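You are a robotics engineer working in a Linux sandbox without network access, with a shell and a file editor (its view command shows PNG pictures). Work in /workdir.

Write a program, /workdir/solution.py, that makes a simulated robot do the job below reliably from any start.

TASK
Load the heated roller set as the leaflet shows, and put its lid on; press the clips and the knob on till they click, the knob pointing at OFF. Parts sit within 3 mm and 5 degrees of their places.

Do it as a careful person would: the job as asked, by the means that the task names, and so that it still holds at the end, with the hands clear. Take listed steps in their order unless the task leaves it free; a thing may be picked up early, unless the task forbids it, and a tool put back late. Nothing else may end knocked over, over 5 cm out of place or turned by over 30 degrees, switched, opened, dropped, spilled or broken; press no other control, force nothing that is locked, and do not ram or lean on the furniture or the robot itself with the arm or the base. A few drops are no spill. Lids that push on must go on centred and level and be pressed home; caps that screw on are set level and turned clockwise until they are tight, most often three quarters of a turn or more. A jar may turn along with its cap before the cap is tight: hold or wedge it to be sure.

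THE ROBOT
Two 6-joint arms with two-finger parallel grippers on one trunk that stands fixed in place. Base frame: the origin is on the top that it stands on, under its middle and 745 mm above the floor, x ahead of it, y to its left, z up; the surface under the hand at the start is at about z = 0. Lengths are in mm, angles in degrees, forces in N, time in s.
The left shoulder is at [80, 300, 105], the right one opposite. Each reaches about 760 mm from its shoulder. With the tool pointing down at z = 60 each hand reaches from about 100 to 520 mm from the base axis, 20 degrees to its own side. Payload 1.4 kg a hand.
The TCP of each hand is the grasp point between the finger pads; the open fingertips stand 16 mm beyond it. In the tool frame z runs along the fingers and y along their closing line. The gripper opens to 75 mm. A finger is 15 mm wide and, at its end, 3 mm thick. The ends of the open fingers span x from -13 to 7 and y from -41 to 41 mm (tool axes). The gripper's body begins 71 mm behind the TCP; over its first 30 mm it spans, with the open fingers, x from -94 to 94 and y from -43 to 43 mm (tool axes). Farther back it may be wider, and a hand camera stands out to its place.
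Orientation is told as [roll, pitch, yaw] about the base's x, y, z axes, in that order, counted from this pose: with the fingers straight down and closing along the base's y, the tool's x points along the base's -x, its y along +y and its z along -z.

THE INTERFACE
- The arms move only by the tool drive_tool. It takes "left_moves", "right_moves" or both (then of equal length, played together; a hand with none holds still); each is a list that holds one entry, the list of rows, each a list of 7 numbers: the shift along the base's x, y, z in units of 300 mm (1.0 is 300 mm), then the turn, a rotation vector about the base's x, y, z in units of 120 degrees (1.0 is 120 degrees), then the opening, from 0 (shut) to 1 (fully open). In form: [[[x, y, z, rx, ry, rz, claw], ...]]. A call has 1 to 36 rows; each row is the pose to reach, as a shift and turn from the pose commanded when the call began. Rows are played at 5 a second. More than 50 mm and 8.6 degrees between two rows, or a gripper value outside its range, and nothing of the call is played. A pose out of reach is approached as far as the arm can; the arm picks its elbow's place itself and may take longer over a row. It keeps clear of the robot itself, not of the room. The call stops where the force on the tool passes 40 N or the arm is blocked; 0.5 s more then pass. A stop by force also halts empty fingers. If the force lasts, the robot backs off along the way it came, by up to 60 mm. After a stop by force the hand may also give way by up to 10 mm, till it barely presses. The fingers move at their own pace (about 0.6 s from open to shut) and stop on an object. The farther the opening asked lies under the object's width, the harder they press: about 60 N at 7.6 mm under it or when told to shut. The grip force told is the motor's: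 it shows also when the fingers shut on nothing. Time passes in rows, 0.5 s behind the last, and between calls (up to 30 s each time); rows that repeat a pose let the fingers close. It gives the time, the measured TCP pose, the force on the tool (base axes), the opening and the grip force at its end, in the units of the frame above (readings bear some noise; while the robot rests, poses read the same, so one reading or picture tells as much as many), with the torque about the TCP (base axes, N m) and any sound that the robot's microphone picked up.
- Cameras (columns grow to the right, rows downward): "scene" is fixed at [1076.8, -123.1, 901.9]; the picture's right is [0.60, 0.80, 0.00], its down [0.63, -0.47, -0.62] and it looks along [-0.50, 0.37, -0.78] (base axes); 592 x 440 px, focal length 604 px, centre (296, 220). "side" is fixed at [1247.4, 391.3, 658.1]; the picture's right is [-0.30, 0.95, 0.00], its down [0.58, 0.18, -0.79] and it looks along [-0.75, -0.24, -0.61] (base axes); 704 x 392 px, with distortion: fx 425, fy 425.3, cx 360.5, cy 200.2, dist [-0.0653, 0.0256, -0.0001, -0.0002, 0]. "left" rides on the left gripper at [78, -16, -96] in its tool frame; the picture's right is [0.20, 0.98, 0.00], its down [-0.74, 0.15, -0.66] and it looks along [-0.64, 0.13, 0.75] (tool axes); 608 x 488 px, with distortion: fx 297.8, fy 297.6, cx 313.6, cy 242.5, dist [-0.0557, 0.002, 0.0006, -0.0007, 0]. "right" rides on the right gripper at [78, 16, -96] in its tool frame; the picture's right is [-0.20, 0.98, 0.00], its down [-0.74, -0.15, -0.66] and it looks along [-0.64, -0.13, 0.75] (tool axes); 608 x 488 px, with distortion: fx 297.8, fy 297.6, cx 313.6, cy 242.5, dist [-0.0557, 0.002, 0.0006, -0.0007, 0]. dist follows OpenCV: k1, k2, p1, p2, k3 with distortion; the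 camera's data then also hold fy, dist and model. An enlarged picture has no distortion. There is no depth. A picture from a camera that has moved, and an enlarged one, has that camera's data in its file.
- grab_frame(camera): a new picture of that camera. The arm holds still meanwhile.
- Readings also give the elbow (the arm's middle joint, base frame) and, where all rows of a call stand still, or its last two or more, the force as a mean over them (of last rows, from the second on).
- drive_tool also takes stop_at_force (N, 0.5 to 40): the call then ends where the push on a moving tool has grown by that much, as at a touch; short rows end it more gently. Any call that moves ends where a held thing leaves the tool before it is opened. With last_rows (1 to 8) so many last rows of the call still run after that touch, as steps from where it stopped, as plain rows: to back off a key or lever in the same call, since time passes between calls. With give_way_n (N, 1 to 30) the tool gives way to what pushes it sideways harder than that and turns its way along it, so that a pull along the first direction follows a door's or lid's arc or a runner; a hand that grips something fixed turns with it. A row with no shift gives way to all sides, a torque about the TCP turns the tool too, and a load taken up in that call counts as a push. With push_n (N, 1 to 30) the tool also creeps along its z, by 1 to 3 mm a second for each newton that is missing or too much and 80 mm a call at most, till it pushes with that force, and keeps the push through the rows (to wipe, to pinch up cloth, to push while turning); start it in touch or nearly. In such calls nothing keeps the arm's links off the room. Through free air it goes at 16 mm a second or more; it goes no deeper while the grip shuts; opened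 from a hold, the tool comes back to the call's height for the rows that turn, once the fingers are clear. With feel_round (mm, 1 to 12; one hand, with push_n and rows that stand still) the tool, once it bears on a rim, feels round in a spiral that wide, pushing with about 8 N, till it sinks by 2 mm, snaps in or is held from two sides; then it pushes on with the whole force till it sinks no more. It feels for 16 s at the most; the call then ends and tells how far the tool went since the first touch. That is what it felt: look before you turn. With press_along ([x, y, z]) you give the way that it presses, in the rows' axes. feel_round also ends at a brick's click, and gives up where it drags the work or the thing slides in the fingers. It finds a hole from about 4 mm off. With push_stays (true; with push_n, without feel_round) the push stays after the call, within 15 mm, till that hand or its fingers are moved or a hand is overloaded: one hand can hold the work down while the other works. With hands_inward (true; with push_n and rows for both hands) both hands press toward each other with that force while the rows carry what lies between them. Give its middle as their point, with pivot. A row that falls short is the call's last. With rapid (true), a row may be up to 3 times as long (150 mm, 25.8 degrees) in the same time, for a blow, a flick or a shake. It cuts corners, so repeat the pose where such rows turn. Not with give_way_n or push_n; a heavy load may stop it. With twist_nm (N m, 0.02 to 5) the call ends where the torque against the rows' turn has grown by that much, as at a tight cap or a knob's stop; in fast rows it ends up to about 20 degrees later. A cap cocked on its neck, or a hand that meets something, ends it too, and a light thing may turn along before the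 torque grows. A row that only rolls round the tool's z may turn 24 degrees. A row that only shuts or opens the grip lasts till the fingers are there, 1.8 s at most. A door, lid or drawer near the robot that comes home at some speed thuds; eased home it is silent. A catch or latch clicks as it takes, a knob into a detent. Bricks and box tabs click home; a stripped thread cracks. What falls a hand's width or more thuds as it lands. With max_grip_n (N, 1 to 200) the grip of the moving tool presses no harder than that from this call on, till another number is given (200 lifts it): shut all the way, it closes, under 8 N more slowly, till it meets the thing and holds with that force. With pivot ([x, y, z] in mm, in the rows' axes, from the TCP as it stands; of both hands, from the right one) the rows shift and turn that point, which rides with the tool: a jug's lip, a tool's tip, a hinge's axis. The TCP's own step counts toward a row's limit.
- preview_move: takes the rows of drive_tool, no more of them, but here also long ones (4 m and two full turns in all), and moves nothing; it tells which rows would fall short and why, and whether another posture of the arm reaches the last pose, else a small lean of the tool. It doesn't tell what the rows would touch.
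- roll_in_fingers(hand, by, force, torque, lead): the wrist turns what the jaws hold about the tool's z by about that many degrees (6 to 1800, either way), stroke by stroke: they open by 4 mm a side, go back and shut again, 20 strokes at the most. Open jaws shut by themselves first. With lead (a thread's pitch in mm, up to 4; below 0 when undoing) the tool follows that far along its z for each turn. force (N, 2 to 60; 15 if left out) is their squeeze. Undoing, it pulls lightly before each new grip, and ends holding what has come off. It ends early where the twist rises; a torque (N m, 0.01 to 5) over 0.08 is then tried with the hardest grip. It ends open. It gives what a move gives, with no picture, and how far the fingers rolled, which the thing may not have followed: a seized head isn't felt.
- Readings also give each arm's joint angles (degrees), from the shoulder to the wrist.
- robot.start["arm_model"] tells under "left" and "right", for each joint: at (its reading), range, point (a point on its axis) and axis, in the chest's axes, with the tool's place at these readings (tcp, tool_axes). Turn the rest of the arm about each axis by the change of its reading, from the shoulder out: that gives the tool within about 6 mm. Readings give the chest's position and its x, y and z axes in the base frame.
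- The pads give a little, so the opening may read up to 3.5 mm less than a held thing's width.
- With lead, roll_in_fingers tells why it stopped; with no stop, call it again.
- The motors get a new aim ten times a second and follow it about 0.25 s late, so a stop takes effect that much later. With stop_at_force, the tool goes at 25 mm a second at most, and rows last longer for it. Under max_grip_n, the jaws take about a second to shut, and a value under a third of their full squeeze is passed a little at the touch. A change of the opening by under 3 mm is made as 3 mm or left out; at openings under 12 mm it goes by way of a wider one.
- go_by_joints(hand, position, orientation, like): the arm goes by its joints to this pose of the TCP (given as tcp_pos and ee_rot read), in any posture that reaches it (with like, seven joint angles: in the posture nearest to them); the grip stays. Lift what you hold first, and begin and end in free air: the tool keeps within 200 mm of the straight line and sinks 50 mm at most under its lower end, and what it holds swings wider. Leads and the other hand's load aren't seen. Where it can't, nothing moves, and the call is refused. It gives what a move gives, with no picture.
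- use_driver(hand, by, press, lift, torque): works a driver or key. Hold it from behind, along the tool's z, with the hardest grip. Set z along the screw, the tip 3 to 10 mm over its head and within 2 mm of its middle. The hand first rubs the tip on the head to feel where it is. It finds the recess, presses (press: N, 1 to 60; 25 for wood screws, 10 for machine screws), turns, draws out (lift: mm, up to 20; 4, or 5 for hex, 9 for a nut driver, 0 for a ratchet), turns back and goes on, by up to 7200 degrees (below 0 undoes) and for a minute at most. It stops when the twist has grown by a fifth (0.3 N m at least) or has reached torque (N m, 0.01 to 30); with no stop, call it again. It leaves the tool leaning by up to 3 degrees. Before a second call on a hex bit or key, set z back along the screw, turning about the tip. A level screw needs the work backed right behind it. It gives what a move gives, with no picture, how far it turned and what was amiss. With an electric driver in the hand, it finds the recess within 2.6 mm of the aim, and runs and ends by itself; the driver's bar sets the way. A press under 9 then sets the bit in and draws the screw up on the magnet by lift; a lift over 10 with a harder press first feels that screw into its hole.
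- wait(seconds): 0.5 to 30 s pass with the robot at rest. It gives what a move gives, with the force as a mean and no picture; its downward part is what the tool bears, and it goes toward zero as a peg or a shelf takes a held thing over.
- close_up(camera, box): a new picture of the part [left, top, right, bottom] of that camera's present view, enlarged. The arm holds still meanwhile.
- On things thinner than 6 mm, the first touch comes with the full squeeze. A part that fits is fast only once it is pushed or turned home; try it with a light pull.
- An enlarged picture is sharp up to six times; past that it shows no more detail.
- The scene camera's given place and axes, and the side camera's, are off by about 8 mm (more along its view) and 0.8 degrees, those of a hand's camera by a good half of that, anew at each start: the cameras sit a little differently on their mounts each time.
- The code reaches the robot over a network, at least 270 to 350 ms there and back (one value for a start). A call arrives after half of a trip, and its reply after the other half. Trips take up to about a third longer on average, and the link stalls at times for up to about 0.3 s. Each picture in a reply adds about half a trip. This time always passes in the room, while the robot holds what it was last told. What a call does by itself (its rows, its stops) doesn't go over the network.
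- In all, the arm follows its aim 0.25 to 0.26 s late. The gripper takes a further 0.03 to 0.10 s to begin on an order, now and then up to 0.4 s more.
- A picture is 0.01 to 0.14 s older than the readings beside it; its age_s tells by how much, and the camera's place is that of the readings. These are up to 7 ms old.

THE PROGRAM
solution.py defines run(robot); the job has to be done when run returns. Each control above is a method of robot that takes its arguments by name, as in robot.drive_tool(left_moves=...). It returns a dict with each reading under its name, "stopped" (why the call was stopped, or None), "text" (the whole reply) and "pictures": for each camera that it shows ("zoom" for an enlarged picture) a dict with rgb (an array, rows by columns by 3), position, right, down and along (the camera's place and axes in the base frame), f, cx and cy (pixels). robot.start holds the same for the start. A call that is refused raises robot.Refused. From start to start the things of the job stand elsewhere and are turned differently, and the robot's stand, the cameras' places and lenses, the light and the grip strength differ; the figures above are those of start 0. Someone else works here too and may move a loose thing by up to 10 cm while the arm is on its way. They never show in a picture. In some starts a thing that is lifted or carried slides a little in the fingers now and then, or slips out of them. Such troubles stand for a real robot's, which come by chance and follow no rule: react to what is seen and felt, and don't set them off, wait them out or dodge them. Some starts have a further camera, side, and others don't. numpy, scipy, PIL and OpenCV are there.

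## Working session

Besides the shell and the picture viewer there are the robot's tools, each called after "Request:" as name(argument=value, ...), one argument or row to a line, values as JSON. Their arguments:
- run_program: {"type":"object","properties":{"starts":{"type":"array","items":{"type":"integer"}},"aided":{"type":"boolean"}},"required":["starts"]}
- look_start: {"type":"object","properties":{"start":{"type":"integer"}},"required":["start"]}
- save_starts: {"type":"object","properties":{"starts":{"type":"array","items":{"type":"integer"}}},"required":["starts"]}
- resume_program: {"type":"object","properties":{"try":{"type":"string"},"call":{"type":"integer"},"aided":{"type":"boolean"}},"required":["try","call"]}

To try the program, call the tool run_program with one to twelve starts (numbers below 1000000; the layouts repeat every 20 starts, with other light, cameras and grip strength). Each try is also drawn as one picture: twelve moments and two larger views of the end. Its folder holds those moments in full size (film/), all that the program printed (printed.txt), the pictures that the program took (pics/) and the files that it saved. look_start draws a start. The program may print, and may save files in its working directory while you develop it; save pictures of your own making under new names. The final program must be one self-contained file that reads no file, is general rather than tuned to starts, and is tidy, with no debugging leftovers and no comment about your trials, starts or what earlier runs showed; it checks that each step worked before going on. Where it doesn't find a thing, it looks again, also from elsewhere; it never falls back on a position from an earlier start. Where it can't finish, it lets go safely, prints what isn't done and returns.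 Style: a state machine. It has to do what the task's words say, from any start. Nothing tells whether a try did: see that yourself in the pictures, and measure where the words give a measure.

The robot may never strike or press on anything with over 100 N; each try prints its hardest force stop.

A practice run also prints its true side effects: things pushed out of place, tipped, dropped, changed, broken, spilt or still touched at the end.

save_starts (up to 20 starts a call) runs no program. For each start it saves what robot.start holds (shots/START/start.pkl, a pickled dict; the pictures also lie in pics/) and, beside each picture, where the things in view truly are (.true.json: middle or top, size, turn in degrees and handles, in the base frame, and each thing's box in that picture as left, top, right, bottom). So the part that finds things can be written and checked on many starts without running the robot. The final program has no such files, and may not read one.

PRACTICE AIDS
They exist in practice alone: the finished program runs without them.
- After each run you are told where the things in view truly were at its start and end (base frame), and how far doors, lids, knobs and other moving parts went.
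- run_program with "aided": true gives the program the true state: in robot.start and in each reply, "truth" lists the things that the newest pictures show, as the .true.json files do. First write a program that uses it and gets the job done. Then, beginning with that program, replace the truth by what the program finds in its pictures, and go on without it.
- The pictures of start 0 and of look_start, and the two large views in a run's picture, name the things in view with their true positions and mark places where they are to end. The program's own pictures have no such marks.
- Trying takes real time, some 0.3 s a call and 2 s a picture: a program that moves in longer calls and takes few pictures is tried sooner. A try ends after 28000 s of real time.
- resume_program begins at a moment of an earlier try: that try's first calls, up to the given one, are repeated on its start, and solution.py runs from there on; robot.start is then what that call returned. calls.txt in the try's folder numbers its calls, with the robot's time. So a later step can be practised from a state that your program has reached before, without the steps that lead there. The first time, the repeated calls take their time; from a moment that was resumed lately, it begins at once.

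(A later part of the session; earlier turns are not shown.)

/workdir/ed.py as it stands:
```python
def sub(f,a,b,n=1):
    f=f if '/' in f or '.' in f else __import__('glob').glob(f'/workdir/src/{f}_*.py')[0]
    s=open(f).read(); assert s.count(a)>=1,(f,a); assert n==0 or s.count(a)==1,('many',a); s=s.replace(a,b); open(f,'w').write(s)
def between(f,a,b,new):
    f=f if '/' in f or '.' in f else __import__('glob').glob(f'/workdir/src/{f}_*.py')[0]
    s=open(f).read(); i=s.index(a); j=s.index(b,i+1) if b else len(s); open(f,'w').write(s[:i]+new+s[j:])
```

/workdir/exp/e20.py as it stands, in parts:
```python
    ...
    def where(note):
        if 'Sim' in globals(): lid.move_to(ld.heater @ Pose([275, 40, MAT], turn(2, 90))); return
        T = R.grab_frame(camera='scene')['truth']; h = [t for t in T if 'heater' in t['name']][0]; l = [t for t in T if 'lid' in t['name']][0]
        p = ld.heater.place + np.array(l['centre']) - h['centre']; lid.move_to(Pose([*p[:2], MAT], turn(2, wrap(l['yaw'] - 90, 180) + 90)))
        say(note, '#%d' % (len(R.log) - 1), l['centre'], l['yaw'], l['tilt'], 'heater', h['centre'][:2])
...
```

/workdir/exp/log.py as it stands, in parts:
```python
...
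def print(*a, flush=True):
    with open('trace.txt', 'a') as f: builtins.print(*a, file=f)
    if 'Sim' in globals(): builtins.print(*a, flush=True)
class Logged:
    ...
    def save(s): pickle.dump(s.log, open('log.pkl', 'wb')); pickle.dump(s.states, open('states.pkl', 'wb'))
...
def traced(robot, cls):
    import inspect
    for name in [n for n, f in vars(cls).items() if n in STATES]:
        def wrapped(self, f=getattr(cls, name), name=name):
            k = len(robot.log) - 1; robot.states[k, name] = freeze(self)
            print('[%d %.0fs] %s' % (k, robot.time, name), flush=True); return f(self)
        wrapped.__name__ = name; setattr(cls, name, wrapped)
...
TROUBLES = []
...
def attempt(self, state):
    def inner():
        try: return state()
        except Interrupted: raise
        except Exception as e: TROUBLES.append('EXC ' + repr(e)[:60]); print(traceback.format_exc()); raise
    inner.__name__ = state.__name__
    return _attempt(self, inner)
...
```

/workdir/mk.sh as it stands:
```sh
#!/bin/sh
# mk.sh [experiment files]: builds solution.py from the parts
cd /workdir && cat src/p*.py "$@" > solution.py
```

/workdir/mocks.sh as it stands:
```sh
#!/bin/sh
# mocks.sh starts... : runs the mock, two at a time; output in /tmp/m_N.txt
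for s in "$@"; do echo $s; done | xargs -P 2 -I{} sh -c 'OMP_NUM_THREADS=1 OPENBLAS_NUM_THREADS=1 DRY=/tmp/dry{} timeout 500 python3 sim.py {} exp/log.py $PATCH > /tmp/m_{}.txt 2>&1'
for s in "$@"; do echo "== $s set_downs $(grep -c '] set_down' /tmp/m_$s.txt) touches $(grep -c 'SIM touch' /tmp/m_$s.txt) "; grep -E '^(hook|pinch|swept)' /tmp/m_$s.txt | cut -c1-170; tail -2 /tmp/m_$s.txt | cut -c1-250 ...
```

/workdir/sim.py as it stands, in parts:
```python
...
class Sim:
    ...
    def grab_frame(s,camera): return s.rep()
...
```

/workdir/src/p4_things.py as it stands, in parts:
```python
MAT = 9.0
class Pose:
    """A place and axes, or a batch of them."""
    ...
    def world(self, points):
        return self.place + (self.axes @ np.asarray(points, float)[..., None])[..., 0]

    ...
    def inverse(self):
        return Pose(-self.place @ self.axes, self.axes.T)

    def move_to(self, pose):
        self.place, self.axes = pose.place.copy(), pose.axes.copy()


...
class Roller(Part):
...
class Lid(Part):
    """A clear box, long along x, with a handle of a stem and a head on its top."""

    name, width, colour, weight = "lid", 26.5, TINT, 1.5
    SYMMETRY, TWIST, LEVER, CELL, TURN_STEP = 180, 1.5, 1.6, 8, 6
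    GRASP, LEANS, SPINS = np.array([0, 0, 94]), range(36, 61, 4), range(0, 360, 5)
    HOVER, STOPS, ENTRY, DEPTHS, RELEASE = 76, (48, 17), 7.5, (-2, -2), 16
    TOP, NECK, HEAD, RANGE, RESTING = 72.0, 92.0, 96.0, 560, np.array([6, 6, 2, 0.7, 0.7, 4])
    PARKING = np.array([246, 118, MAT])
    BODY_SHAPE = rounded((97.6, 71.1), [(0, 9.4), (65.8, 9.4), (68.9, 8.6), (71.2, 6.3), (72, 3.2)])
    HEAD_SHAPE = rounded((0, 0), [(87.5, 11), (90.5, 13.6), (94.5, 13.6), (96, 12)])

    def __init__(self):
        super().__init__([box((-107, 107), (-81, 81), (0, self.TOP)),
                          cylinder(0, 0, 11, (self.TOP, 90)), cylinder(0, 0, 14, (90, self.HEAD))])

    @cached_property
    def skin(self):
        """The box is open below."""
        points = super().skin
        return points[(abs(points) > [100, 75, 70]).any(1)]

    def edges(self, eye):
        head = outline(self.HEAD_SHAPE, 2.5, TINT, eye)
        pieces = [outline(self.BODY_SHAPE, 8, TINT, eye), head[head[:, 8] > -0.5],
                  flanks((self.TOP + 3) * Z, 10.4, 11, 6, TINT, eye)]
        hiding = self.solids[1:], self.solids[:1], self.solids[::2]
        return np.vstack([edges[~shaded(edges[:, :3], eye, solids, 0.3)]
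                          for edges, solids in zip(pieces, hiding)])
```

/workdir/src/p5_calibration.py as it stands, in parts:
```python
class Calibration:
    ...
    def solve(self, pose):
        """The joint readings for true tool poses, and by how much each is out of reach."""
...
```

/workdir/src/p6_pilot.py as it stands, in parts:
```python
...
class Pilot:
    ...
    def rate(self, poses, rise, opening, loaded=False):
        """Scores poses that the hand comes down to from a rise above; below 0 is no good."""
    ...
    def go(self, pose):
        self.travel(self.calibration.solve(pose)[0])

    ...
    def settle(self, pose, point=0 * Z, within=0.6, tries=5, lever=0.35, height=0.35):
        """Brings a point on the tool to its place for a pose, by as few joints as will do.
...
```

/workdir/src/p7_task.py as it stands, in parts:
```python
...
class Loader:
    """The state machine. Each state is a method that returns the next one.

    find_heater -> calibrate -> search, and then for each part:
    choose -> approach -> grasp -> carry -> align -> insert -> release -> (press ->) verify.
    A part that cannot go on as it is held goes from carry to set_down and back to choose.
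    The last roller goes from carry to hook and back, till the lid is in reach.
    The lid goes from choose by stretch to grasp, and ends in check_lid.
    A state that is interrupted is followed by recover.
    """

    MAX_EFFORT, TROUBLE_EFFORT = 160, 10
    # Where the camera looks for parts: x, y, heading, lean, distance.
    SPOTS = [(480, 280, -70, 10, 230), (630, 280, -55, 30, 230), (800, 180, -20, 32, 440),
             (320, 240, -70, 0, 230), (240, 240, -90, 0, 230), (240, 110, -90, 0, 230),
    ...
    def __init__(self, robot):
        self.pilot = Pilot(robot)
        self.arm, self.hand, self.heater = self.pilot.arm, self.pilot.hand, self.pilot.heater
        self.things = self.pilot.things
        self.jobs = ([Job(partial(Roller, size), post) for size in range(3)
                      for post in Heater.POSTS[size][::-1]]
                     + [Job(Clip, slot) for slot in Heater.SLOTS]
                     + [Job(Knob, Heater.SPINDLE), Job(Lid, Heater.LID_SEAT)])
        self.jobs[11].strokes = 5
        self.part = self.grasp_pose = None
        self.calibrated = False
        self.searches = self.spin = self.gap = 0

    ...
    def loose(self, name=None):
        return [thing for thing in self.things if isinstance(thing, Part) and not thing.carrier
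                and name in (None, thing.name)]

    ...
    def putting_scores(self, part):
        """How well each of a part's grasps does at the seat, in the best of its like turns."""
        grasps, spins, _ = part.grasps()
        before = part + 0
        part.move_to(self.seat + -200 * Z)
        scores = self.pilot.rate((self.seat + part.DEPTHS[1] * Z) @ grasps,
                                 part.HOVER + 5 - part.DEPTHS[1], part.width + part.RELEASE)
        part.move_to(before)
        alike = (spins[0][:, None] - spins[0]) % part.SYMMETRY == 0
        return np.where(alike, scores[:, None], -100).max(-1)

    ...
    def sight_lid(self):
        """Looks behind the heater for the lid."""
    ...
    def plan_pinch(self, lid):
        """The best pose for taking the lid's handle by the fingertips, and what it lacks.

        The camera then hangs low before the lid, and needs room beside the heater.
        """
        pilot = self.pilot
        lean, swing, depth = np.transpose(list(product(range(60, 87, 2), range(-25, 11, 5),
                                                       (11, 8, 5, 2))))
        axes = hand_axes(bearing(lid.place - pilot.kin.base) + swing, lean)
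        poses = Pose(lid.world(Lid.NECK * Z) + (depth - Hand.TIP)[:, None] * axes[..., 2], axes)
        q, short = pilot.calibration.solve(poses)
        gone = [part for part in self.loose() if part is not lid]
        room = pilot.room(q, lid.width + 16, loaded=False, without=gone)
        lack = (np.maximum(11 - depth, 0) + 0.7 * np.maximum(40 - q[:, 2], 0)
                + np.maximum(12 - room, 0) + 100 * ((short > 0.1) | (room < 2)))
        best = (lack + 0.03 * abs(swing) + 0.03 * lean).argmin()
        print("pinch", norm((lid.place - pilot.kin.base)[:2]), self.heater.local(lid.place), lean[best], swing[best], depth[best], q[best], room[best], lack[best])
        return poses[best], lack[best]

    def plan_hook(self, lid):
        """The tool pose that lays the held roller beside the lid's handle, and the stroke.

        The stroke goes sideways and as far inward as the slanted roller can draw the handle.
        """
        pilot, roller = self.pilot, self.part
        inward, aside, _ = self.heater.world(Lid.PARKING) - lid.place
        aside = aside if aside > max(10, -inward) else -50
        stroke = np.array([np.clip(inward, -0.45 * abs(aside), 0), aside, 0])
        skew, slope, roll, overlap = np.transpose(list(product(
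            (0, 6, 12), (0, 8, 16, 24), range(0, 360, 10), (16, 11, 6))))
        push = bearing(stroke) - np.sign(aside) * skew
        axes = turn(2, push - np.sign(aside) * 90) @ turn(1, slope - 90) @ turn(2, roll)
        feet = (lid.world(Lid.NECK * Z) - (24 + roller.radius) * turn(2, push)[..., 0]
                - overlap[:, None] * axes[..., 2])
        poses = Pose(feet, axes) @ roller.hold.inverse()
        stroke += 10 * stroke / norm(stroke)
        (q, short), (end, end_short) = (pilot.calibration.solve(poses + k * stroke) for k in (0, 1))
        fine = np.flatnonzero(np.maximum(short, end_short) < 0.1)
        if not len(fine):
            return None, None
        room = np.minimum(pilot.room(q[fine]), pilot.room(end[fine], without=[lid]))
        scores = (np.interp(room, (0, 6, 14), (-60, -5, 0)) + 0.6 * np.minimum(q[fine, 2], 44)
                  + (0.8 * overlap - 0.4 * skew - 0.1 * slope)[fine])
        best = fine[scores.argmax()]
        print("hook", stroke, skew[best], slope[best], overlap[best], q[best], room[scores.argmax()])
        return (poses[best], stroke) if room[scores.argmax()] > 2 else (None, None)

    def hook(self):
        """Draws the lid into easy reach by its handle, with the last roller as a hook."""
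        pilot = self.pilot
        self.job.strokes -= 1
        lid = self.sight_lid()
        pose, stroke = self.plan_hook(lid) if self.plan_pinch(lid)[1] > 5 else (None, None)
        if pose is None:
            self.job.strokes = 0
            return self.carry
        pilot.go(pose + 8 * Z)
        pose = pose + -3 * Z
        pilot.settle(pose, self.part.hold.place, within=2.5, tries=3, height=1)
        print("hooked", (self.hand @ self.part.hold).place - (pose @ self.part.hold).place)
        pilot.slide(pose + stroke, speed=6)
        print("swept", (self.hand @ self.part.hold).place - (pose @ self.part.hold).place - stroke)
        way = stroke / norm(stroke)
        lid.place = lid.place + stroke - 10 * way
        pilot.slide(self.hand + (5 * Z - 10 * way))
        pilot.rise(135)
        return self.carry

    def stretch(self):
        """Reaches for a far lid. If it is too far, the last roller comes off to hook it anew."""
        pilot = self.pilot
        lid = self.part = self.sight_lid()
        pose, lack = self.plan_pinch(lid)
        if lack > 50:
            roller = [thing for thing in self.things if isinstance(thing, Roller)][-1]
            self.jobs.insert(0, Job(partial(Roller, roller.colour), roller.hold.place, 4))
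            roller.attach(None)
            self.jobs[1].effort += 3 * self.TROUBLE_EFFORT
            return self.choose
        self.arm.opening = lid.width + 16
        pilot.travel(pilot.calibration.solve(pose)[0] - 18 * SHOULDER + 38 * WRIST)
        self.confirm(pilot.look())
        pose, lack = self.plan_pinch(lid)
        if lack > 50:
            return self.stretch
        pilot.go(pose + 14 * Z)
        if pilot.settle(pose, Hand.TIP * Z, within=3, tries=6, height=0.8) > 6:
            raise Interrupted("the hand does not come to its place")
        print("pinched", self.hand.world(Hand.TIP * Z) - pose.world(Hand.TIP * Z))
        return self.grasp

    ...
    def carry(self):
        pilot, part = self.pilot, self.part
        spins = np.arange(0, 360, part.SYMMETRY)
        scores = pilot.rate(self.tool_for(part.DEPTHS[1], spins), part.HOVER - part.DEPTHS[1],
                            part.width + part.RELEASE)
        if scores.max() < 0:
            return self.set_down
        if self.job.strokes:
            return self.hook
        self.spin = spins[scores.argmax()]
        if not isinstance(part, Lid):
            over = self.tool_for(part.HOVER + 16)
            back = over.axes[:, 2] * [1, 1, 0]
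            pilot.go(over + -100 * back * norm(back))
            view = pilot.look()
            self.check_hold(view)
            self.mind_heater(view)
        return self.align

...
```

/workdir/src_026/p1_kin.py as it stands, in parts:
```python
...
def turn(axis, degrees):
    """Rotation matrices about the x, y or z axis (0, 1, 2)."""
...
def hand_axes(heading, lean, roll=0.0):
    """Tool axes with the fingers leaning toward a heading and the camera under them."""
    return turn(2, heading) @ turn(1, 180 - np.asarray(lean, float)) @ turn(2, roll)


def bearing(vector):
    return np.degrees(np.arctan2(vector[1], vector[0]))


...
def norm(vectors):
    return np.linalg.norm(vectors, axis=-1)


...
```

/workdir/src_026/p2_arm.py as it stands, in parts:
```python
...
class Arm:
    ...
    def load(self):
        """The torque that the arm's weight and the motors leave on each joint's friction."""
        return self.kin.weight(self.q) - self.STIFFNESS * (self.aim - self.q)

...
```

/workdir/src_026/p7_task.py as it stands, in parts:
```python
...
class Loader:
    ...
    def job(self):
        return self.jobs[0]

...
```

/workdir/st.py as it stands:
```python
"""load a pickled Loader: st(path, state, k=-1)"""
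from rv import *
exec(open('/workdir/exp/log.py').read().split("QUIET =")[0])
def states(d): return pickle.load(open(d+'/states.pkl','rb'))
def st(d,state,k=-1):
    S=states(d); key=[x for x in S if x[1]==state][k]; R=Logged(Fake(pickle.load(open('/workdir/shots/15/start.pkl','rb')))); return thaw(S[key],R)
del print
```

```bash
cd /workdir && cat > k1.py <<'E'
from st import *
d='runs/026_start51'
S=states(d); ks=[k for k in S if k[1]=='carry']
print(len(ks))
def test(ld,size,label,lidxy=(275,40),side=1):
    P=ld.pilot; H=ld.heater
    P.things[:]=[t for t in P.things if t.carrier is not P.hand and not isinstance(t,Lid)]
    lid=Lid(); lid.move_to(H@Pose([*lidxy,MAT],turn(2,90))); P.things.append(lid)
    print(label,'r',norm((lid.place-P.kin.base)[:2]),'seated',sum(t.carrier is H for t in P.things),'limits',P.kin.limits.T[:,3:].ravel())
    for gl in (20,32,44,56,68):
        r=Roller(size); r.carrier=P.hand; r.hold=Pose(r.GRASP,hand_axes(0,gl)).inverse(); P.things.append(r); P.arm.width=r.width
        stroke=np.array([-30,80,0.]) if side>0 else np.array([-30,-40,0.])
        push,slope,roll,overlap,lift=np.transpose(list(product((0,6,12,18),(0,8,16,24,32,40,48),range(0,360,10),(18,12,6),(2,6,10))))
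        pb=bearing(stroke)-side*push
        axes=turn(2,pb-side*90)@turn(1,slope-90)@turn(2,roll)
        fwd=turn(2,pb-side*90)[...,0]
        # lowest point of the foot `lift` above lid top; the foot's middle `overlap` past the handle
        feet=lid.place*[1,1,0]+(81+lift+r.radius*np.cos(np.radians(slope)))[:,None]*Z+overlap[:,None]*fwd-(22+r.radius)*turn(2,pb)[...,0]
        poses=Pose(feet,axes)@r.hold.inverse()
        (q,s),(e,es)=(P.calibration.solve(poses+k*stroke) for k in (0,1))
        f=np.flatnonzero((np.maximum(s,es)<.1))
        if len(f):
            room=np.minimum(P.room(q[f],without=[lid]),P.room(e[f],without=[lid])); room2=P.room(q[f],loaded=False); room=np.minimum(room,room2)
            for el in (24,32,40):
                ok=q[f,2]>el
                if ok.any():
                    b=np.argmax(np.where(ok,np.minimum(room,15)+.3*overlap[f]-.2*push[f]-.2*lift[f],-999)); i=f[b]
                    print('  grasp lean',gl,'elbow>',el,'room %.1f'%room[b],'skew',push[i],'slope',slope[i],'overlap',overlap[i],'lift',lift[i],'q',q[i].round(0))
        P.things.remove(r)
for k,size in ((0,0),(11,2)):
    for side in (1,-1):
        test(st(d,'insert',k),size,'roller %d side %d'%(k,side),side=side)
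E
timeout 550 python3 k1.py
```

```text
22
roller 0 side 1 r 789.8243532394563 seated 0 limits [ -85.    5. -115.   85.  175.  115.]
  grasp lean 20 elbow> 24 room 10.3 skew 18 slope 16 overlap 12 lift 10 q [ 16.  75.  28.  -3.  89. -68.]
  grasp lean 20 elbow> 32 room 8.3 skew 18 slope 16 overlap 6 lift 10 q [ 16.  72.  33.  -1.  88. -78.]
  grasp lean 20 elbow> 40 room -0.9 skew 18 slope 8 overlap 12 lift 10 q [ 16.  73.  40. -17.  89. -80.]
  grasp lean 32 elbow> 24 room 12.7 skew 18 slope 24 overlap 6 lift 10 q [ 13.  72.  30.   0.  75. -66.]
  grasp lean 32 elbow> 32 room 9.7 skew 18 slope 24 overlap 6 lift 2 q [ 13.  72.  32.  -2.  75. -66.]
  grasp lean 32 elbow> 40 room 6.1 skew 18 slope 16 overlap 6 lift 6 q [ 13.  69.  42. -11.  73. -78.]
  grasp lean 44 elbow> 24 room 9.9 skew 12 slope 16 overlap 6 lift 10 q [ 11.  74.  29.   1.  65. -86.]
  grasp lean 44 elbow> 32 room 5.8 skew 18 slope 8 overlap 6 lift 6 q [  10.   72.   37.   -2.   58. -102.]
  grasp lean 44 elbow> 40 room 1.9 skew 18 slope 8 overlap 6 lift 10 q [ 10.  71.  43. -15.  58. -90.]
  grasp lean 56 elbow> 24 room -4.5 skew 0 slope 0 overlap 6 lift 10 q [  12.   78.   30.   -7.   67. -101.]
  grasp lean 56 elbow> 32 room -3.8 skew 6 slope 0 overlap 6 lift 10 q [  10.   77.   33.   -8.   59. -103.]
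  grasp lean 56 elbow> 40 room -21.1 skew 18 slope 32 overlap 6 lift 10 q [ 11.  77.  40. -40.  70. -31.]
  grasp lean 68 elbow> 24 room -15.2 skew 18 slope 48 overlap 6 lift 10 q [ 11.  81.  30. -34.  75. -18.]
roller 0 side -1 r 789.8243532394563 seated 0 limits [ -85.    5. -115.   85.  175.  115.]
  grasp lean 20 elbow> 24 room 14.3 skew 18 slope 16 overlap 6 lift 10 q [  4.  73.  26.  15.  95. 103.]
  grasp lean 20 elbow> 32 room 11.6 skew 18 slope 16 overlap 6 lift 6 q [ 4. 71. 33.  7. 96. 93.]
  grasp lean 20 elbow> 40 room 2.4 skew 18 slope 16 overlap 6 lift 2 q [ 4. 69. 40. -6. 95. 74.]
  grasp lean 32 elbow> 24 room 13.2 skew 18 slope 16 overlap 6 lift 10 q [  8.  72.  28.  12. 111.  95.]
  grasp lean 32 elbow> 32 room 9.1 skew 12 slope 16 overlap 6 lift 10 q [  6.  71.  33.   1. 103.  82.]
  grasp lean 32 elbow> 40 room 4.8 skew 18 slope 8 overlap 6 lift 10 q [  8.  68.  41.   1. 109. 107.]
  grasp lean 44 elbow> 24 room 8.5 skew 12 slope 24 overlap 12 lift 10 q [  9.  76.  27.  -6. 114.  59.]
  grasp lean 44 elbow> 32 room 3.4 skew 6 slope 8 overlap 6 lift 6 q [  7.  73.  34.  -2. 110.  94.]
  grasp lean 44 elbow> 40 room 2.1 skew 12 slope 16 overlap 6 lift 6 q [  9.  72.  40. -15. 117.  72.]
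  grasp lean 56 elbow> 24 room -1.5 skew 6 slope 16 overlap 6 lift 10 q [ 10.  77.  32. -16. 124.  70.]
  grasp lean 56 elbow> 32 room -3.9 skew 6 slope 0 overlap 6 lift 10 q [ 10.  77.  32.  -7. 124.  99.]
  grasp lean 56 elbow> 40 room -18.4 skew 18 slope 32 overlap 6 lift 10 q [ 10.  77.  40. -40. 113.  26.]
  grasp lean 68 elbow> 24 room -14.5 skew 18 slope 48 overlap 6 lift 2 q [  5.  82.  33. -42.  86.   6.]
  grasp lean 68 elbow> 32 room -14.5 skew 18 slope 48 overlap 6 lift 2 q [  5.  82.  33. -42.  86.   6.]
roller 11 side 1 r 789.8867203851664 seated 8 limits [ -85.    5. -115.   85.  175.  115.]
  grasp lean 20 elbow> 24 room -1.2 skew 18 slope 16 overlap 12 lift 6 q [ 16.  74.  32.  -6.  89. -68.]
  grasp lean 20 elbow> 32 room -1.2 skew 18 slope 16 overlap 12 lift 6 q [ 16.  74.  32.  -6.  89. -68.]
  grasp lean 20 elbow> 40 room -9.1 skew 18 slope 16 overlap 6 lift 2 q [ 16.  71.  41. -14.  91. -59.]
  grasp lean 32 elbow> 24 room 6.9 skew 18 slope 24 overlap 6 lift 10 q [ 13.  71.  33.  -2.  74. -66.]
  grasp lean 32 elbow> 32 room 6.9 skew 18 slope 24 overlap 6 lift 10 q [ 13.  71.  33.  -2.  74. -66.]
  grasp lean 32 elbow> 40 room -4.7 skew 12 slope 16 overlap 6 lift 10 q [ 15.  71.  42. -18.  83. -67.]
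  grasp lean 44 elbow> 24 room 2.6 skew 12 slope 32 overlap 6 lift 10 q [ 12.  75.  27.  -5.  73. -51.]
  grasp lean 44 elbow> 32 room -0.5 skew 6 slope 24 overlap 6 lift 2 q [ 13.  75.  33. -12.  77. -63.]
  grasp lean 44 elbow> 40 room -4.1 skew 18 slope 8 overlap 6 lift 10 q [  9.  71.  44. -16.  57. -90.]
  grasp lean 56 elbow> 24 room -6.5 skew 12 slope 40 overlap 12 lift 2 q [ 12.  81.  26. -23.  77. -30.]
  grasp lean 56 elbow> 32 room -8.0 skew 6 slope 8 overlap 6 lift 10 q [ 10.  76.  35. -14.  58. -88.]
  grasp lean 56 elbow> 40 room -17.3 skew 18 slope 40 overlap 6 lift 2 q [ 12.  76.  40. -35.  79. -23.]
  grasp lean 68 elbow> 24 room -15.8 skew 18 slope 48 overlap 6 lift 10 q [ 10.  81.  31. -35.  74. -18.]
  grasp lean 68 elbow> 32 room -32.3 skew 18 slope 48 overlap 6 lift 10 q [ 13.  81.  33. -39.  85. -15.]
roller 11 side -1 r 789.8867203851664 seated 8 limits [ -85.    5. -115.   85.  175.  115.]
  grasp lean 20 elbow> 24 room 3.8 skew 12 slope 8 overlap 18 lift 10 q [ 3. 78. 29. -8. 88. 85.]
  grasp lean 20 elbow> 32 room 8.0 skew 18 slope 16 overlap 6 lift 10 q [  2.  72.  37. -10.  56. -63.]
  grasp lean 20 elbow> 40 room 1.6 skew 12 slope 8 overlap 6 lift 10 q [ 3. 72. 41. -9. 88. 94.]
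  grasp lean 32 elbow> 24 room 4.6 skew 6 slope 16 overlap 6 lift 10 q [ 5. 75. 28.  3. 96. 81.]
  grasp lean 32 elbow> 32 room 0.6 skew 12 slope 8 overlap 18 lift 10 q [  7.  75.  37. -12. 104.  85.]
  grasp lean 32 elbow> 40 room -0.0 skew 6 slope 8 overlap 6 lift 10 q [  4.  72.  42. -15.  95.  84.]
  grasp lean 44 elbow> 24 room -1.7 skew 6 slope 16 overlap 18 lift 6 q [  8.  80.  26.  -8. 110.  71.]
  grasp lean 44 elbow> 32 room -0.9 skew 0 slope 8 overlap 12 lift 10 q [  6.  77.  33. -12. 103.  83.]
  grasp lean 44 elbow> 40 room -0.7 skew 6 slope 8 overlap 6 lift 10 q [  8.  72.  43. -17. 111.  84.]
  grasp lean 56 elbow> 24 room -5.9 skew 0 slope 24 overlap 12 lift 10 q [  9.  81.  24. -15. 113.  56.]
  grasp lean 56 elbow> 32 room -6.9 skew 0 slope 16 overlap 6 lift 10 q [  9.  76.  35. -18. 116.  69.]
  grasp lean 56 elbow> 40 room -21.4 skew 12 slope 32 overlap 6 lift 10 q [  9.  77.  40. -40. 106.  28.]
  grasp lean 68 elbow> 24 room -14.4 skew 18 slope 48 overlap 6 lift 10 q [  4.  85.  26. -40.  75.   3.]
  grasp lean 68 elbow> 32 room -16.2 skew 18 slope 48 overlap 6 lift 6 q [  6.  81.  34. -43.  87.   6.]
```

```bash
cd /workdir && cat > k2.py <<'E'
import pickle,glob,numpy as np
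for d in sorted(glob.glob('runs/02[56]_start*')):
    try: L=pickle.load(open(d+'/log.pkl','rb'))
    except Exception: continue
    last={}; out=[]; touched=set()
    for i,l in enumerate(L):
        tcp=l.get('left_tcp_pos')
        if tcp is not None:
            for n,(c,t0) in last.items():
                if np.linalg.norm(np.array(tcp)-c)<(95 if 'lid' in n else 55) and 'heater' not in n: touched.add(n)
        for t in l.get('truth',[]):
            n=t['name']; c=np.array(t['centre'])
            if n in last and n not in touched and np.linalg.norm(c-last[n][0])>9 and len(out)<4 and ('heater' not in n or l.get('time',0)<600): out.append('%s %s->%s t %.0f..%.0f'%(n,last[n][0].round(),c.round(),last[n][1],l.get('time',-1)))
            last[n]=(c,l.get('time',0))
    print(d[5:],out)
E
python3 k2.py | cut -c1-330
```

```text
025_start28 ['large roller [344. 274.  40.]->[277. 209.  40.] t 0..0', 'large roller [277. 209.  40.]->[210. 144.  40.] t 0..0', 'large roller [210. 144.  40.]->[341.  76.  40.] t 0..0', 'medium roller [278. 275.  40.]->[211. 210.  40.] t 0..0']
025_start29 ['large roller [341. 272.  40.]->[274. 207.  40.] t 0..0', 'large roller [274. 207.  40.]->[207. 142.  40.] t 0..0', 'large roller [207. 142.  40.]->[337.  74.  40.] t 0..0', 'medium roller [275. 273.  40.]->[208. 208.  40.] t 0..0']
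025_start30 ['large roller [347. 262.  40.]->[282. 195.  40.] t 0..0', 'large roller [282. 195.  40.]->[216. 128.  40.] t 0..0', 'large roller [216. 128.  40.]->[349.  64.  40.] t 0..0', 'medium roller [281. 261.  40.]->[216. 194.  40.] t 0..0']
025_start31 ['large roller [351. 277.  40.]->[283. 213.  40.] t 0..0', 'large roller [283. 213.  40.]->[215. 149.  40.] t 0..0', 'large roller [215. 149.  40.]->[345.  79.  40.] t 0..0', 'medium roller [285. 279.  40.]->[217. 215.  40.] t 0..0']
025_start32 ['large roller [341. 256.  40.]->[276. 190.  40.] t 0..0', 'large roller [276. 190.  40.]->[211. 123.  40.] t 0..0', 'large roller [211. 123.  40.]->[344.  58.  40.] t 0..0', 'medium roller [275. 256.  40.]->[210. 189.  40.] t 0..0']
025_start33 ['large roller [345. 282.  40.]->[279. 216.  40.] t 0..0', 'large roller [279. 216.  40.]->[213. 150.  40.] t 0..0', 'large roller [213. 150.  40.]->[345.  84.  40.] t 0..0', 'medium roller [279. 282.  40.]->[213. 216.  40.] t 0..0']
025_start34 ['large roller [345. 282.  40.]->[279. 216.  40.] t 0..0', 'large roller [279. 216.  40.]->[213. 150.  40.] t 0..0', 'large roller [213. 150.  40.]->[345.  84.  40.] t 0..0', 'medium roller [279. 282.  40.]->[213. 216.  40.] t 0..0']
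025_start35 ['large roller [345. 282.  40.]->[279. 216.  40.] t 0..0', 'large roller [279. 216.  40.]->[213. 150.  40.] t 0..0', 'large roller [213. 150.  40.]->[345.  84.  40.] t 0..0', 'medium roller [279. 282.  40.]->[213. 216.  40.] t 0..0']
025_start36 ['large roller [345. 282.  40.]->[279. 216.  40.] t 0..0', 'large roller [279. 216.  40.]->[213. 150.  40.] t 0..0', 'large roller [213. 150.  40.]->[345.  84.  40.] t 0..0', 'medium roller [279. 282.  40.]->[213. 216.  40.] t 0..0']
025_start37 ['large roller [345. 282.  40.]->[279. 216.  40.] t 0..0', 'large roller [279. 216.  40.]->[213. 150.  40.] t 0..0', 'large roller [213. 150.  40.]->[345.  84.  40.] t 0..0', 'medium roller [279. 282.  40.]->[213. 216.  40.] t 0..0']
025_start38 ['large roller [345. 282.  40.]->[279. 216.  40.] t 0..0', 'large roller [279. 216.  40.]->[213. 150.  40.] t 0..0', 'large roller [213. 150.  40.]->[345.  84.  40.] t 0..0', 'medium roller [279. 282.  40.]->[213. 216.  40.] t 0..0']
025_start39 ['large roller [345. 282.  40.]->[279. 216.  40.] t 0..0', 'large roller [279. 216.  40.]->[213. 150.  40.] t 0..0', 'large roller [213. 150.  40.]->[345.  84.  40.] t 0..0', 'medium roller [279. 282.  40.]->[213. 216.  40.] t 0..0']
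026_start40 ['large roller [345. 258.  40.]->[280. 191.  40.] t 0..0', 'large roller [280. 191.  40.]->[215. 124.  40.] t 0..0', 'large roller [215. 124.  40.]->[348.  60.  40.] t 0..0', 'medium roller [279. 257.  40.]->[214. 190.  40.] t 0..0']
026_start41 ['large roller [349. 278.  40.]->[283. 213.  40.] t 0..0', 'large roller [283. 213.  40.]->[216. 147.  40.] t 0..0', 'large roller [216. 147.  40.]->[348.  80.  40.] t 0..0', 'medium roller [283. 279.  40.]->[217. 213.  40.] t 0..0']
026_start42 ['large roller [343. 260.  40.]->[277. 194.  40.] t 0..0', 'large roller [277. 194.  40.]->[211. 129.  40.] t 0..0', 'large roller [211. 129.  40.]->[343.  62.  40.] t 0..0', 'medium roller [277. 260.  40.]->[211. 195.  40.] t 0..0']
026_start43 ['large roller [342. 260.  40.]->[277. 193.  40.] t 0..0', 'large roller [277. 193.  40.]->[212. 126.  40.] t 0..0', 'large roller [212. 126.  40.]->[345.  62.  40.] t 0..0', 'medium roller [276. 259.  40.]->[211. 192.  40.] t 0..0']
026_start44 ['large roller [343. 249.  40.]->[280. 180.  40.] t 0..0', 'large roller [280. 180.  40.]->[216. 112.  40.] t 0..0', 'large roller [216. 112.  40.]->[351.  51.  40.] t 0..0', 'medium roller [277. 246.  40.]->[214. 178.  40.] t 0..0']
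026_start45 ['large roller [341. 268.  40.]->[274. 203.  40.] t 0..0', 'large roller [274. 203.  40.]->[208. 138.  40.] t 0..0', 'large roller [208. 138.  40.]->[339.  70.  40.] t 0..0', 'medium roller [275. 269.  40.]->[208. 204.  40.] t 0..0']
026_start46 ['large roller [346. 269.  40.]->[278. 206.  40.] t 0..0', 'large roller [278. 206.  40.]->[210. 142.  40.] t 0..0', 'large roller [210. 142.  40.]->[339.  72.  40.] t 0..0', 'medium roller [280. 272.  40.]->[212. 208.  40.] t 0..0']
026_start47 ['large roller [347. 253.  40.]->[280. 187.  40.] t 0..0', 'large roller [280. 187.  40.]->[214. 121.  40.] t 0..0', 'large roller [214. 121.  40.]->[346.  55.  40.] t 0..0', 'medium roller [281. 253.  40.]->[214. 187.  40.] t 0..0']
026_start48 ['large roller [344. 274.  40.]->[277. 209.  40.] t 0..0', 'large roller [277. 209.  40.]->[210. 144.  40.] t 0..0', 'large roller [210. 144.  40.]->[341.  76.  40.] t 0..0', 'medium roller [278. 275.  40.]->[211. 210.  40.] t 0..0']
026_start49 ['large roller [341. 272.  40.]->[274. 207.  40.] t 0..0', 'large roller [274. 207.  40.]->[207. 142.  40.] t 0..0', 'large roller [207. 142.  40.]->[337.  74.  40.] t 0..0', 'medium roller [275. 273.  40.]->[208. 208.  40.] t 0..0']
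026_start50 ['large roller [347. 262.  40.]->[282. 195.  40.] t 0..0', 'large roller [282. 195.  40.]->[216. 128.  40.] t 0..0', 'large roller [216. 128.  40.]->[349.  64.  40.] t 0..0', 'medium roller [281. 261.  40.]->[216. 194.  40.] t 0..0']
026_start51 ['large roller [351. 277.  40.]->[283. 213.  40.] t 0..0', 'large roller [283. 213.  40.]->[215. 149.  40.] t 0..0', 'large roller [215. 149.  40.]->[345.  79.  40.] t 0..0', 'medium roller [285. 279.  40.]->[217. 215.  40.] t 0..0']
```

```bash
cd /workdir && cat > k2.py <<'E'
import pickle,glob,numpy as np
for d in sorted(glob.glob('runs/02[567]_start*')):
    try: L=pickle.load(open(d+'/log.pkl','rb'))
    except Exception: continue
    known={}; out=[]; T=0; seen={}
    for i,l in enumerate(L):
        T=l.get('time',T); tcp=l.get('left_tcp_pos'); 
        if tcp is not None: TCP=np.array(tcp)
        for t in l.get('truth',[]):
            n=t['name']; c=np.array(t['centre'])
            K=known.setdefault(n,[])
            if i==0: K.append(c); continue
            if K and min(np.linalg.norm(c-k) for k in K)>9:
                if np.linalg.norm(c-TCP)>100 and c[2]<60 and len(out)<3: out.append('%s %s->%s t %.0f..%.0f tcp %s'%(n,min(K,key=lambda k:np.linalg.norm(c-k)).round(),c.round(),seen.get(n,0),T,TCP.round()))
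                K.append(c)
            seen[n]=T
    print(d[5:],out)
E
python3 k2.py | cut -c1-330
```

```text
025_start28 ['roller heater [547. 131.  53.]->[527. 154.  53.] t 5..8 tcp [508. 166. 167.]']
025_start29 []
025_start30 []
025_start31 []
025_start32 []
025_start33 ['roller heater [550. 142.  53.]->[575. 124.  53.] t 0..1 tcp [429. 159. 178.]', 'roller heater [575. 124.  53.]->[582. 154.  53.] t 582..586 tcp [556. 244. 102.]', 'roller lid [825. 182.  57.]->[843. 180.  57.] t 619..623 tcp [547. 291. 106.]']
025_start34 []
025_start35 ['large roller [279. 216.  40.]->[290. 244.  40.] t 61..61 tcp [240. 244. 151.]']
025_start36 []
025_start37 []
025_start38 []
025_start39 []
026_start40 []
026_start41 []
026_start42 ['large roller [343. 260.  40.]->[317. 221.  26.] t 128..128 tcp [291. 178. 134.]']
026_start43 []
026_start44 []
026_start45 []
026_start46 []
026_start47 []
026_start48 []
026_start49 []
026_start50 []
026_start51 []
027_start34 []
027_start45 []
027_start51 []
```

```bash
cd /workdir && for s in 51 45 34; do grep -E "^(base z|J2 4|wrist 3|radial)" runs/027_start$s/trace.txt | cut -c1-200; done; cat h6.py | head -30
```

```text
base z 211.5 same ['230.9(19.4)', '230.6(19.4)', '230.5(19.4)', '230.2(19.4)'] wait [19.5, 19.5, 19.5]
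J2 4  -1(21)>-5(25) -3(23)>-8(27) -5(24)>36(17) -5(24)>-15(27)
J2 4 keep 1(21)>-15(25) 5(22)>-11(22) 1(23)>-18(23) -4(24)>-14(25)
wrist 3  -2(24)>0(21) -12(24)>-5(24) -3(25)>-7(23) -7(23)>-1(25)
wrist 3 keep -6(22)>-6(23) -4(25)>-5(24) -6(23)>-4(22) -4(21)>-4(21)
radial  -17(43)>3(24) -7(40)>-6(25) -2(41)>26(19) -28(43)>7(24)
radial keep -11(42)>7(22) -15(42)>4(19) -24(43)>3(21) -20(44)>6(20)
base z 211.4 same ['205.7(20.6)', '205.7(20.6)', '205.7(20.6)', '205.7(20.6)'] wait [20.7, 20.7, 20.7]
J2 4  2(23)>-9(25) 8(24)>12(19) -0(23)>-7(24) 6(28)>-6(24)
J2 4 keep 2(23)>6(24) 9(25)>-3(23) 9(24)>-7(23) 4(25)>-8(24)
wrist 3  -13(24)>-1(22) -1(22)>-8(24) -6(24)>-16(26) -10(24)>-12(24)
wrist 3 keep -14(25)>-15(25) 2(21)>2(22) 9(21)>2(22) 3(22)>-11(24)
radial  -3(42)>19(21) -3(41)>21(21) -4(42)>2(24) -3(41)>31(18)
radial keep -1(41)>-1(25) 0(41)>-2(23) 1(40)>-2(22) -2(41)>-1(24)
base z 211.5 same ['209.0(21.8)', '208.9(21.9)', '208.8(21.9)', '208.7(21.9)'] wait [22.0, 22.0, 22.0]
J2 4  0(24)>38(16) -25(22)>9(21) 2(19)>-4(23) 3(20)>-4(24)
J2 4 keep -4(25)>-2(24) -2(22)>-8(24) -7(23)>4(21) -1(24)>-2(23)
wrist 3  -3(27)>-5(23) 2(25)>-3(22) -3(23)>13(18) -2(22)>11(20)
wrist 3 keep 5(22)>-7(25) 7(22)>3(24) 2(24)>5(24) 4(22)>2(24)
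radial  -17(42)>7(18) -14(41)>5(22) -20(41)>18(18) -24(42)>2(19)
radial keep -24(43)>9(21) -24(43)>9(20) -20(44)>6(22) -38(45)>10(18)
from st import *
import glob
for run in sorted(glob.glob('runs/02[56]_start*'),key=lambda r:int(r.split('start')[1])%20):
    try: L=pickle.load(open(f'{run}/log.pkl','rb'))
    except Exception: continue
    kin=Kinematics(L[0]); looks=[(i,l) for i,l in enumerate(L) if 'x' in l]
    if len(looks)<25: continue
    i,l=looks[24]; T={}
    for m in L[:i+1]:
        for t in m.get('truth',[]): T[t['name']]=t
    h=[t for n,t in T.items() if 'heat' in n and 'lid' not in n and 'roller' not in n.replace('roller set','').replace('roller heater','')]; lid=[t for n,t in T.items() if 'lid' in n]
    if not h: print(list(T)); break
    d=np.array(lid[0]['centre'][:2])-h[0]['centre'][:2]; p=l['x'][33:35]+d
    print(run[5:],int(run.split('start')[1])%20,'heater',l['x'][33:36],'truth',h[0]['centre'][:2],'lid-heater',d,'r %.1f'%norm(p-kin.base[:2]))
```

```bash
cd /workdir && cat ed.py && python3 - <<'E'
from ed import *
between('p7','    def plan_hook(self, lid):','    def hook(self):','''    def plan_hook(self, lid):
        """The tool pose that lays the held roller beside the lid's handle, and the stroke.

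        The stroke goes sideways and as far inward as the slanted roller can draw the handle.
        """
        pilot, roller = self.pilot, self.part
        inward, aside, _ = self.heater.world(Lid.PARKING) - lid.place
        aside = aside if aside > max(15, -1.5 * inward) else -45
        stroke = np.array([np.clip(inward, -0.5 * abs(aside), 0), aside, 0])
        skew, slope, roll, overlap, lift = np.transpose(list(product(
            (0, 6, 12, 18), (8, 16, 24), range(0, 360, 10), (18, 12, 6), (2, 6))))
        along = turn(2, bearing(stroke) - np.sign(aside) * (skew + 90))
        feet = lid.place + (along @ np.c_[overlap, np.full(len(lift), -np.sign(aside) * 38),
                                          Lid.TOP + roller.radius + lift][..., None])[..., 0]
        poses = Pose(feet, along @ turn(1, slope - 90) @ turn(2, roll)) @ roller.hold.inverse()
        stroke += 10 * stroke / norm(stroke)
        (q, short), (end, end_short) = (pilot.calibration.solve(poses + k * stroke) for k in (0, 1))
        fine = np.flatnonzero(np.maximum(short, end_short) < 0.1)
        if not len(fine):
            return None, None
        room = np.minimum(pilot.room(q[fine], loaded=False), pilot.room(end[fine], without=[lid]))
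        scores = (np.interp(room, (0, 6, 14), (-40, -5, 0)) + 0.6 * np.minimum(q[fine, 2], 44)
                  + (0.8 * overlap - 0.3 * skew - 0.1 * slope - 0.4 * lift)[fine])
        best = fine[scores.argmax()]
        print("hook", stroke, skew[best], slope[best], overlap[best], lift[best], q[best], room[scores.argmax()])
        return (poses[best], stroke) if room[scores.argmax()] > 1 else (None, None)

''')
sub('p7','''        pilot.go(pose + 8 * Z)
        pose = pose + -3 * Z
        pilot.settle(pose, self.part.hold.place, within=2.5, tries=3, height=1)
''','''        pilot.go(pose + 14 * Z)
        pilot.settle(pose, self.part.hold.place, within=2.5, tries=3, height=0.7)
''')
sub('p7','''        self.jobs[11].strokes = 5
''','''        self.job.strokes = 5
''')
sub('p7','''        spins = np.arange(0, 360, part.SYMMETRY)
        scores = pilot.rate(self.tool_for''','''        if self.job.strokes:
            return self.hook
        spins = np.arange(0, 360, part.SYMMETRY)
        scores = pilot.rate(self.tool_for''')
sub('p7','''            return self.set_down
        if self.job.strokes:
            return self.hook
''','''            return self.set_down
''')
sub('p7','''        """How well each of a part's grasps does at the seat, in the best of its like turns."""
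        grasps, spins, _ = part.grasps()
''','''        """How well each of a part's grasps does at the seat, in the best of its like turns."""
        grasps, spins, _ = part.grasps()
        if self.job.strokes:
            return 30 * (abs(grasps.axes[..., 2, 2] + np.cos(np.radians(30))) < 0.02)
''')
sub('p7','The last roller goes from carry to hook','The first roller goes from carry to hook')
sub('p7','with the last roller as a hook','with the held roller as a hook')
sub('p7','''        lid = self.sight_lid()
        pose, stroke = self.plan_hook(lid) if self.plan_pinch(lid)[1] > 5 else (None, None)
''','''        lid = self.sight_lid()
        lack = self.plan_pinch(lid)[1]
        pose, stroke = self.plan_hook(lid) if lack > 9 - self.job.strokes else (None, None)
''')
sub('p7','''        gone = [part for part in self.loose() if part is not lid]
        room = pilot.room(q, lid.width + 16, loaded=False, without=gone)
''','''        gone = [part for part in self.loose() if part is not lid]
        room = pilot.room(q, lid.width + 16, loaded=False, without=gone)
''')
sub('p4','PARKING = np.array([246, 118, MAT])','PARKING = np.array([244, 124, MAT])')
E
cat > exp/e21.py <<'E'


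def say(*a): builtins.print(*a); print(*a) if 'Sim' not in globals() else None
def script21(ld):
    R = ld.pilot.robot; state = ld.find_heater; n = 0
    def where(note):
        if 'Sim' in globals(): return
        T = R.grab_frame(camera='scene')['truth']; h = [t for t in T if 'heater' in t['name']][0]; l = [t for t in T if 'lid' in t['name']][0]
        say(note, '#%d' % (len(R.log) - 1), 'lid-heater', np.array(l['centre']) - h['centre'], l['yaw'], l['tilt'], 'heater', h['centre'][:2], h['yaw'])
    where('start')
    while n < 40:
        n += 1; name = state.__name__; state = ld.attempt(state)
        if name == 'hook': where('hook')
        if name == 'set_down': break
    say('troubles', TROUBLES, R.time)
def run(robot):
    try:
        robot = Logged(robot); traced(robot, Loader); script21(Loader(robot))
    except Exception: builtins.print(traceback.format_exc()[-900:])
    finally: robot.save()
E
PATCH=exp/e21.py ./mocks.sh 11 14 0 9
```

```text
def sub(f,a,b,n=1):
    f=f if '/' in f or '.' in f else __import__('glob').glob(f'/workdir/src/{f}_*.py')[0]
    s=open(f).read(); assert s.count(a)>=1,(f,a); assert n==0 or s.count(a)==1,('many',a); s=s.replace(a,b); open(f,'w').write(s)
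def between(f,a,b,new):
    f=f if '/' in f or '.' in f else __import__('glob').glob(f'/workdir/src/{f}_*.py')[0]
    s=open(f).read(); i=s.index(a); j=s.index(b,i+1) if b else len(s); open(f,'w').write(s[:i]+new+s[j:])
== 11 set_downs 1 touches 19 
pinch 780.021119877295 [274.4  39.9   9.2] 66 0 11 [10.  70.7 21.9 20.6 90.3  1.2] -15.61109267115615 140.25296185179
hook [-30.6  94.7   0. ] 18 16 18 2 [ 13.3  69.4  35.5  -1.3  75.5 -84.5] 8.146820101123502
hooked [0.4 0.  0.8]
swept [0.2 0.3 0.4]
pinch 752.4147487306569 [254.5 128.    9.3] 80 -5 11 [ 2.3 69.3 33.8 -3.8 84.1  0.1] 7.6804470309501625 8.66319963722059
hook [-12.9 -54.7   0. ] 0 16 18 2 [  0.4  59.   53.1  -3.1 105.6  98.1] 12.96148929915124
hooked [0.1 0.1 0.6]
swept [-0.6 -1.4 -3.2]
pinch 746.098206801973 [244.9  77.4   9.2] 82 -20 2 [ 1.8 66.7 40.5 -9.1 64.9 -2.6] 2.310683838169254 18.689316161830746
hook [ 0.  56.6  0. ] 0 24 18 2 [  9.9  58.5  48.    4.8  71.8 -84. ] 19.92884374492413
hooked [0.3 0.3 0.1]
swept [-0.2  0.5  1. ]
pinch 739.579277514663 [241.6 127.8   9.4] 78 -5 11 [ 2.3 64.3 41.9 -4.8 84.1 -0.1] 12.278415205656515 0.0
troubles [] 160.64999999999995
sim time 161 pics 23 calls 71 cpu 24
== 14 set_downs 1 touches 6 
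pinch 773.8531940650834 [274.7  39.9   9.3] 64 0 5 [ 8.6 70.2 23.5 28.6 90.4 -2.1] -8.063992530947779 137.63911046848096
hook [-34.3  93.4   0. ] 18 16 18 2 [ 12.1  67.   42.6   1.1  76.4 -87.9] 7.919976113716876
hooked [0.1 0.3 0.2]
swept [0.4 0.2 1.3]
pinch 739.4782346572031 [248.8 128.    9.4] 78 -5 11 [ 0.8 64.9 43.3  0.1 84.3 -3.4] 12.305103262155455 0.0
troubles [] 115.2
sim time 116 pics 21 calls 56 cpu 20
== 0 set_downs 1 touches 8 
pinch 777.7038063631633 [274.4  40.2   9.4] 70 -25 8 [  4.3  72.5  22.5  16.9  62.4 -11.9] -5.308741769342646 132.56629918441493
hook [-35.4  92.6   0. ] 18 16 18 2 [ 13.9  70.3  35.5  -2.1  79.4 -86.1] 9.070756481908367
hooked [ 0.2 -0.4  1.1]
swept [-0.   0.3 -0.4]
pinch 745.4934758479386 [254.  127.6   9.5] 78 -5 11 [ 2.3 67.6 37.3 -3.8 84.9 -1.9] 12.413809047384916 1.9216418846927623
troubles [] 109.54999999999997
sim time 110 pics 19 calls 53 cpu 20
== 9 set_downs 1 touches 8 
pinch 772.0061879776733 [274.6  39.9   9.2] 70 -25 11 [ 4.6 72.  23.6 16.4 58.9 -9.5] -12.298250748830952 135.81252586100914
hook [-32.3  94.1   0. ] 18 16 18 2 [ 13.8  66.5  42.5  -5.3  74.2 -84. ] 7.854911050070122
hooked [0.  0.2 1.9]
swept [-0.5  0.1 -1.7]
pinch 737.6154888823131 [249.4 128.1   9.1] 78 -5 11 [ 2.3 64.  44.1 -6.9 81.4  0.5] 11.995163837761439 0.0048361622385613146
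troubles [] 111.84999999999998
sim time 112 pics 20 calls 54 cpu 19
```

```bash
cd /workdir && grep -h "SIM touch" /tmp/m_11.txt /tmp/m_14.txt /tmp/m_0.txt | cut -c1-100 | head -40; grep -n "pinch(" src/p7_task.py
```

```text
   SIM touch roller on lid top -2.2
   SIM touch roller on lid top -0.2
   SIM touch roller on lid top -1.4
   SIM touch roller on lid top -3.1
   SIM touch roller on lid top -2.2
   SIM touch heater [552. 132.   0.] -1.5 call 45
   SIM touch roller on lid top -0.4
   SIM touch roller on lid top -2.9
   SIM touch roller on lid top -1.6
   SIM touch roller on lid top -0.9
   SIM touch roller on lid top -0.0
   SIM touch roller on lid top -0.8
   SIM touch roller on lid top -0.9
   SIM touch roller on lid top -1.1
   SIM touch roller on lid top -0.8
   SIM touch roller on lid top -1.4
   SIM touch roller on lid top -0.1
   SIM touch roller on lid top -2.7
   SIM touch roller on lid top -0.7
   SIM touch roller on lid top -3.5
   SIM touch roller on lid top -0.8
   SIM touch roller on lid top -2.9
   SIM touch roller on lid top -2.1
   SIM touch roller on lid top -2.9
   SIM touch roller on lid top -4.6
   SIM touch roller on lid top -2.6
   SIM touch roller on lid top -1.6
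   SIM touch roller on lid top -1.8
   SIM touch roller on lid top -1.7
   SIM touch roller on lid top -1.4
   SIM touch roller on lid top -0.5
   SIM touch roller on lid top -0.8
   SIM touch roller on lid top -2.2
291:    def plan_pinch(self, lid):
342:        lack = self.plan_pinch(lid)[1]
362:        pose, lack = self.plan_pinch(lid)
372:        pose, lack = self.plan_pinch(lid)
```

```bash
cd /workdir
./mk.sh exp/log.py exp/e21.py
```

```text
(no output)
```

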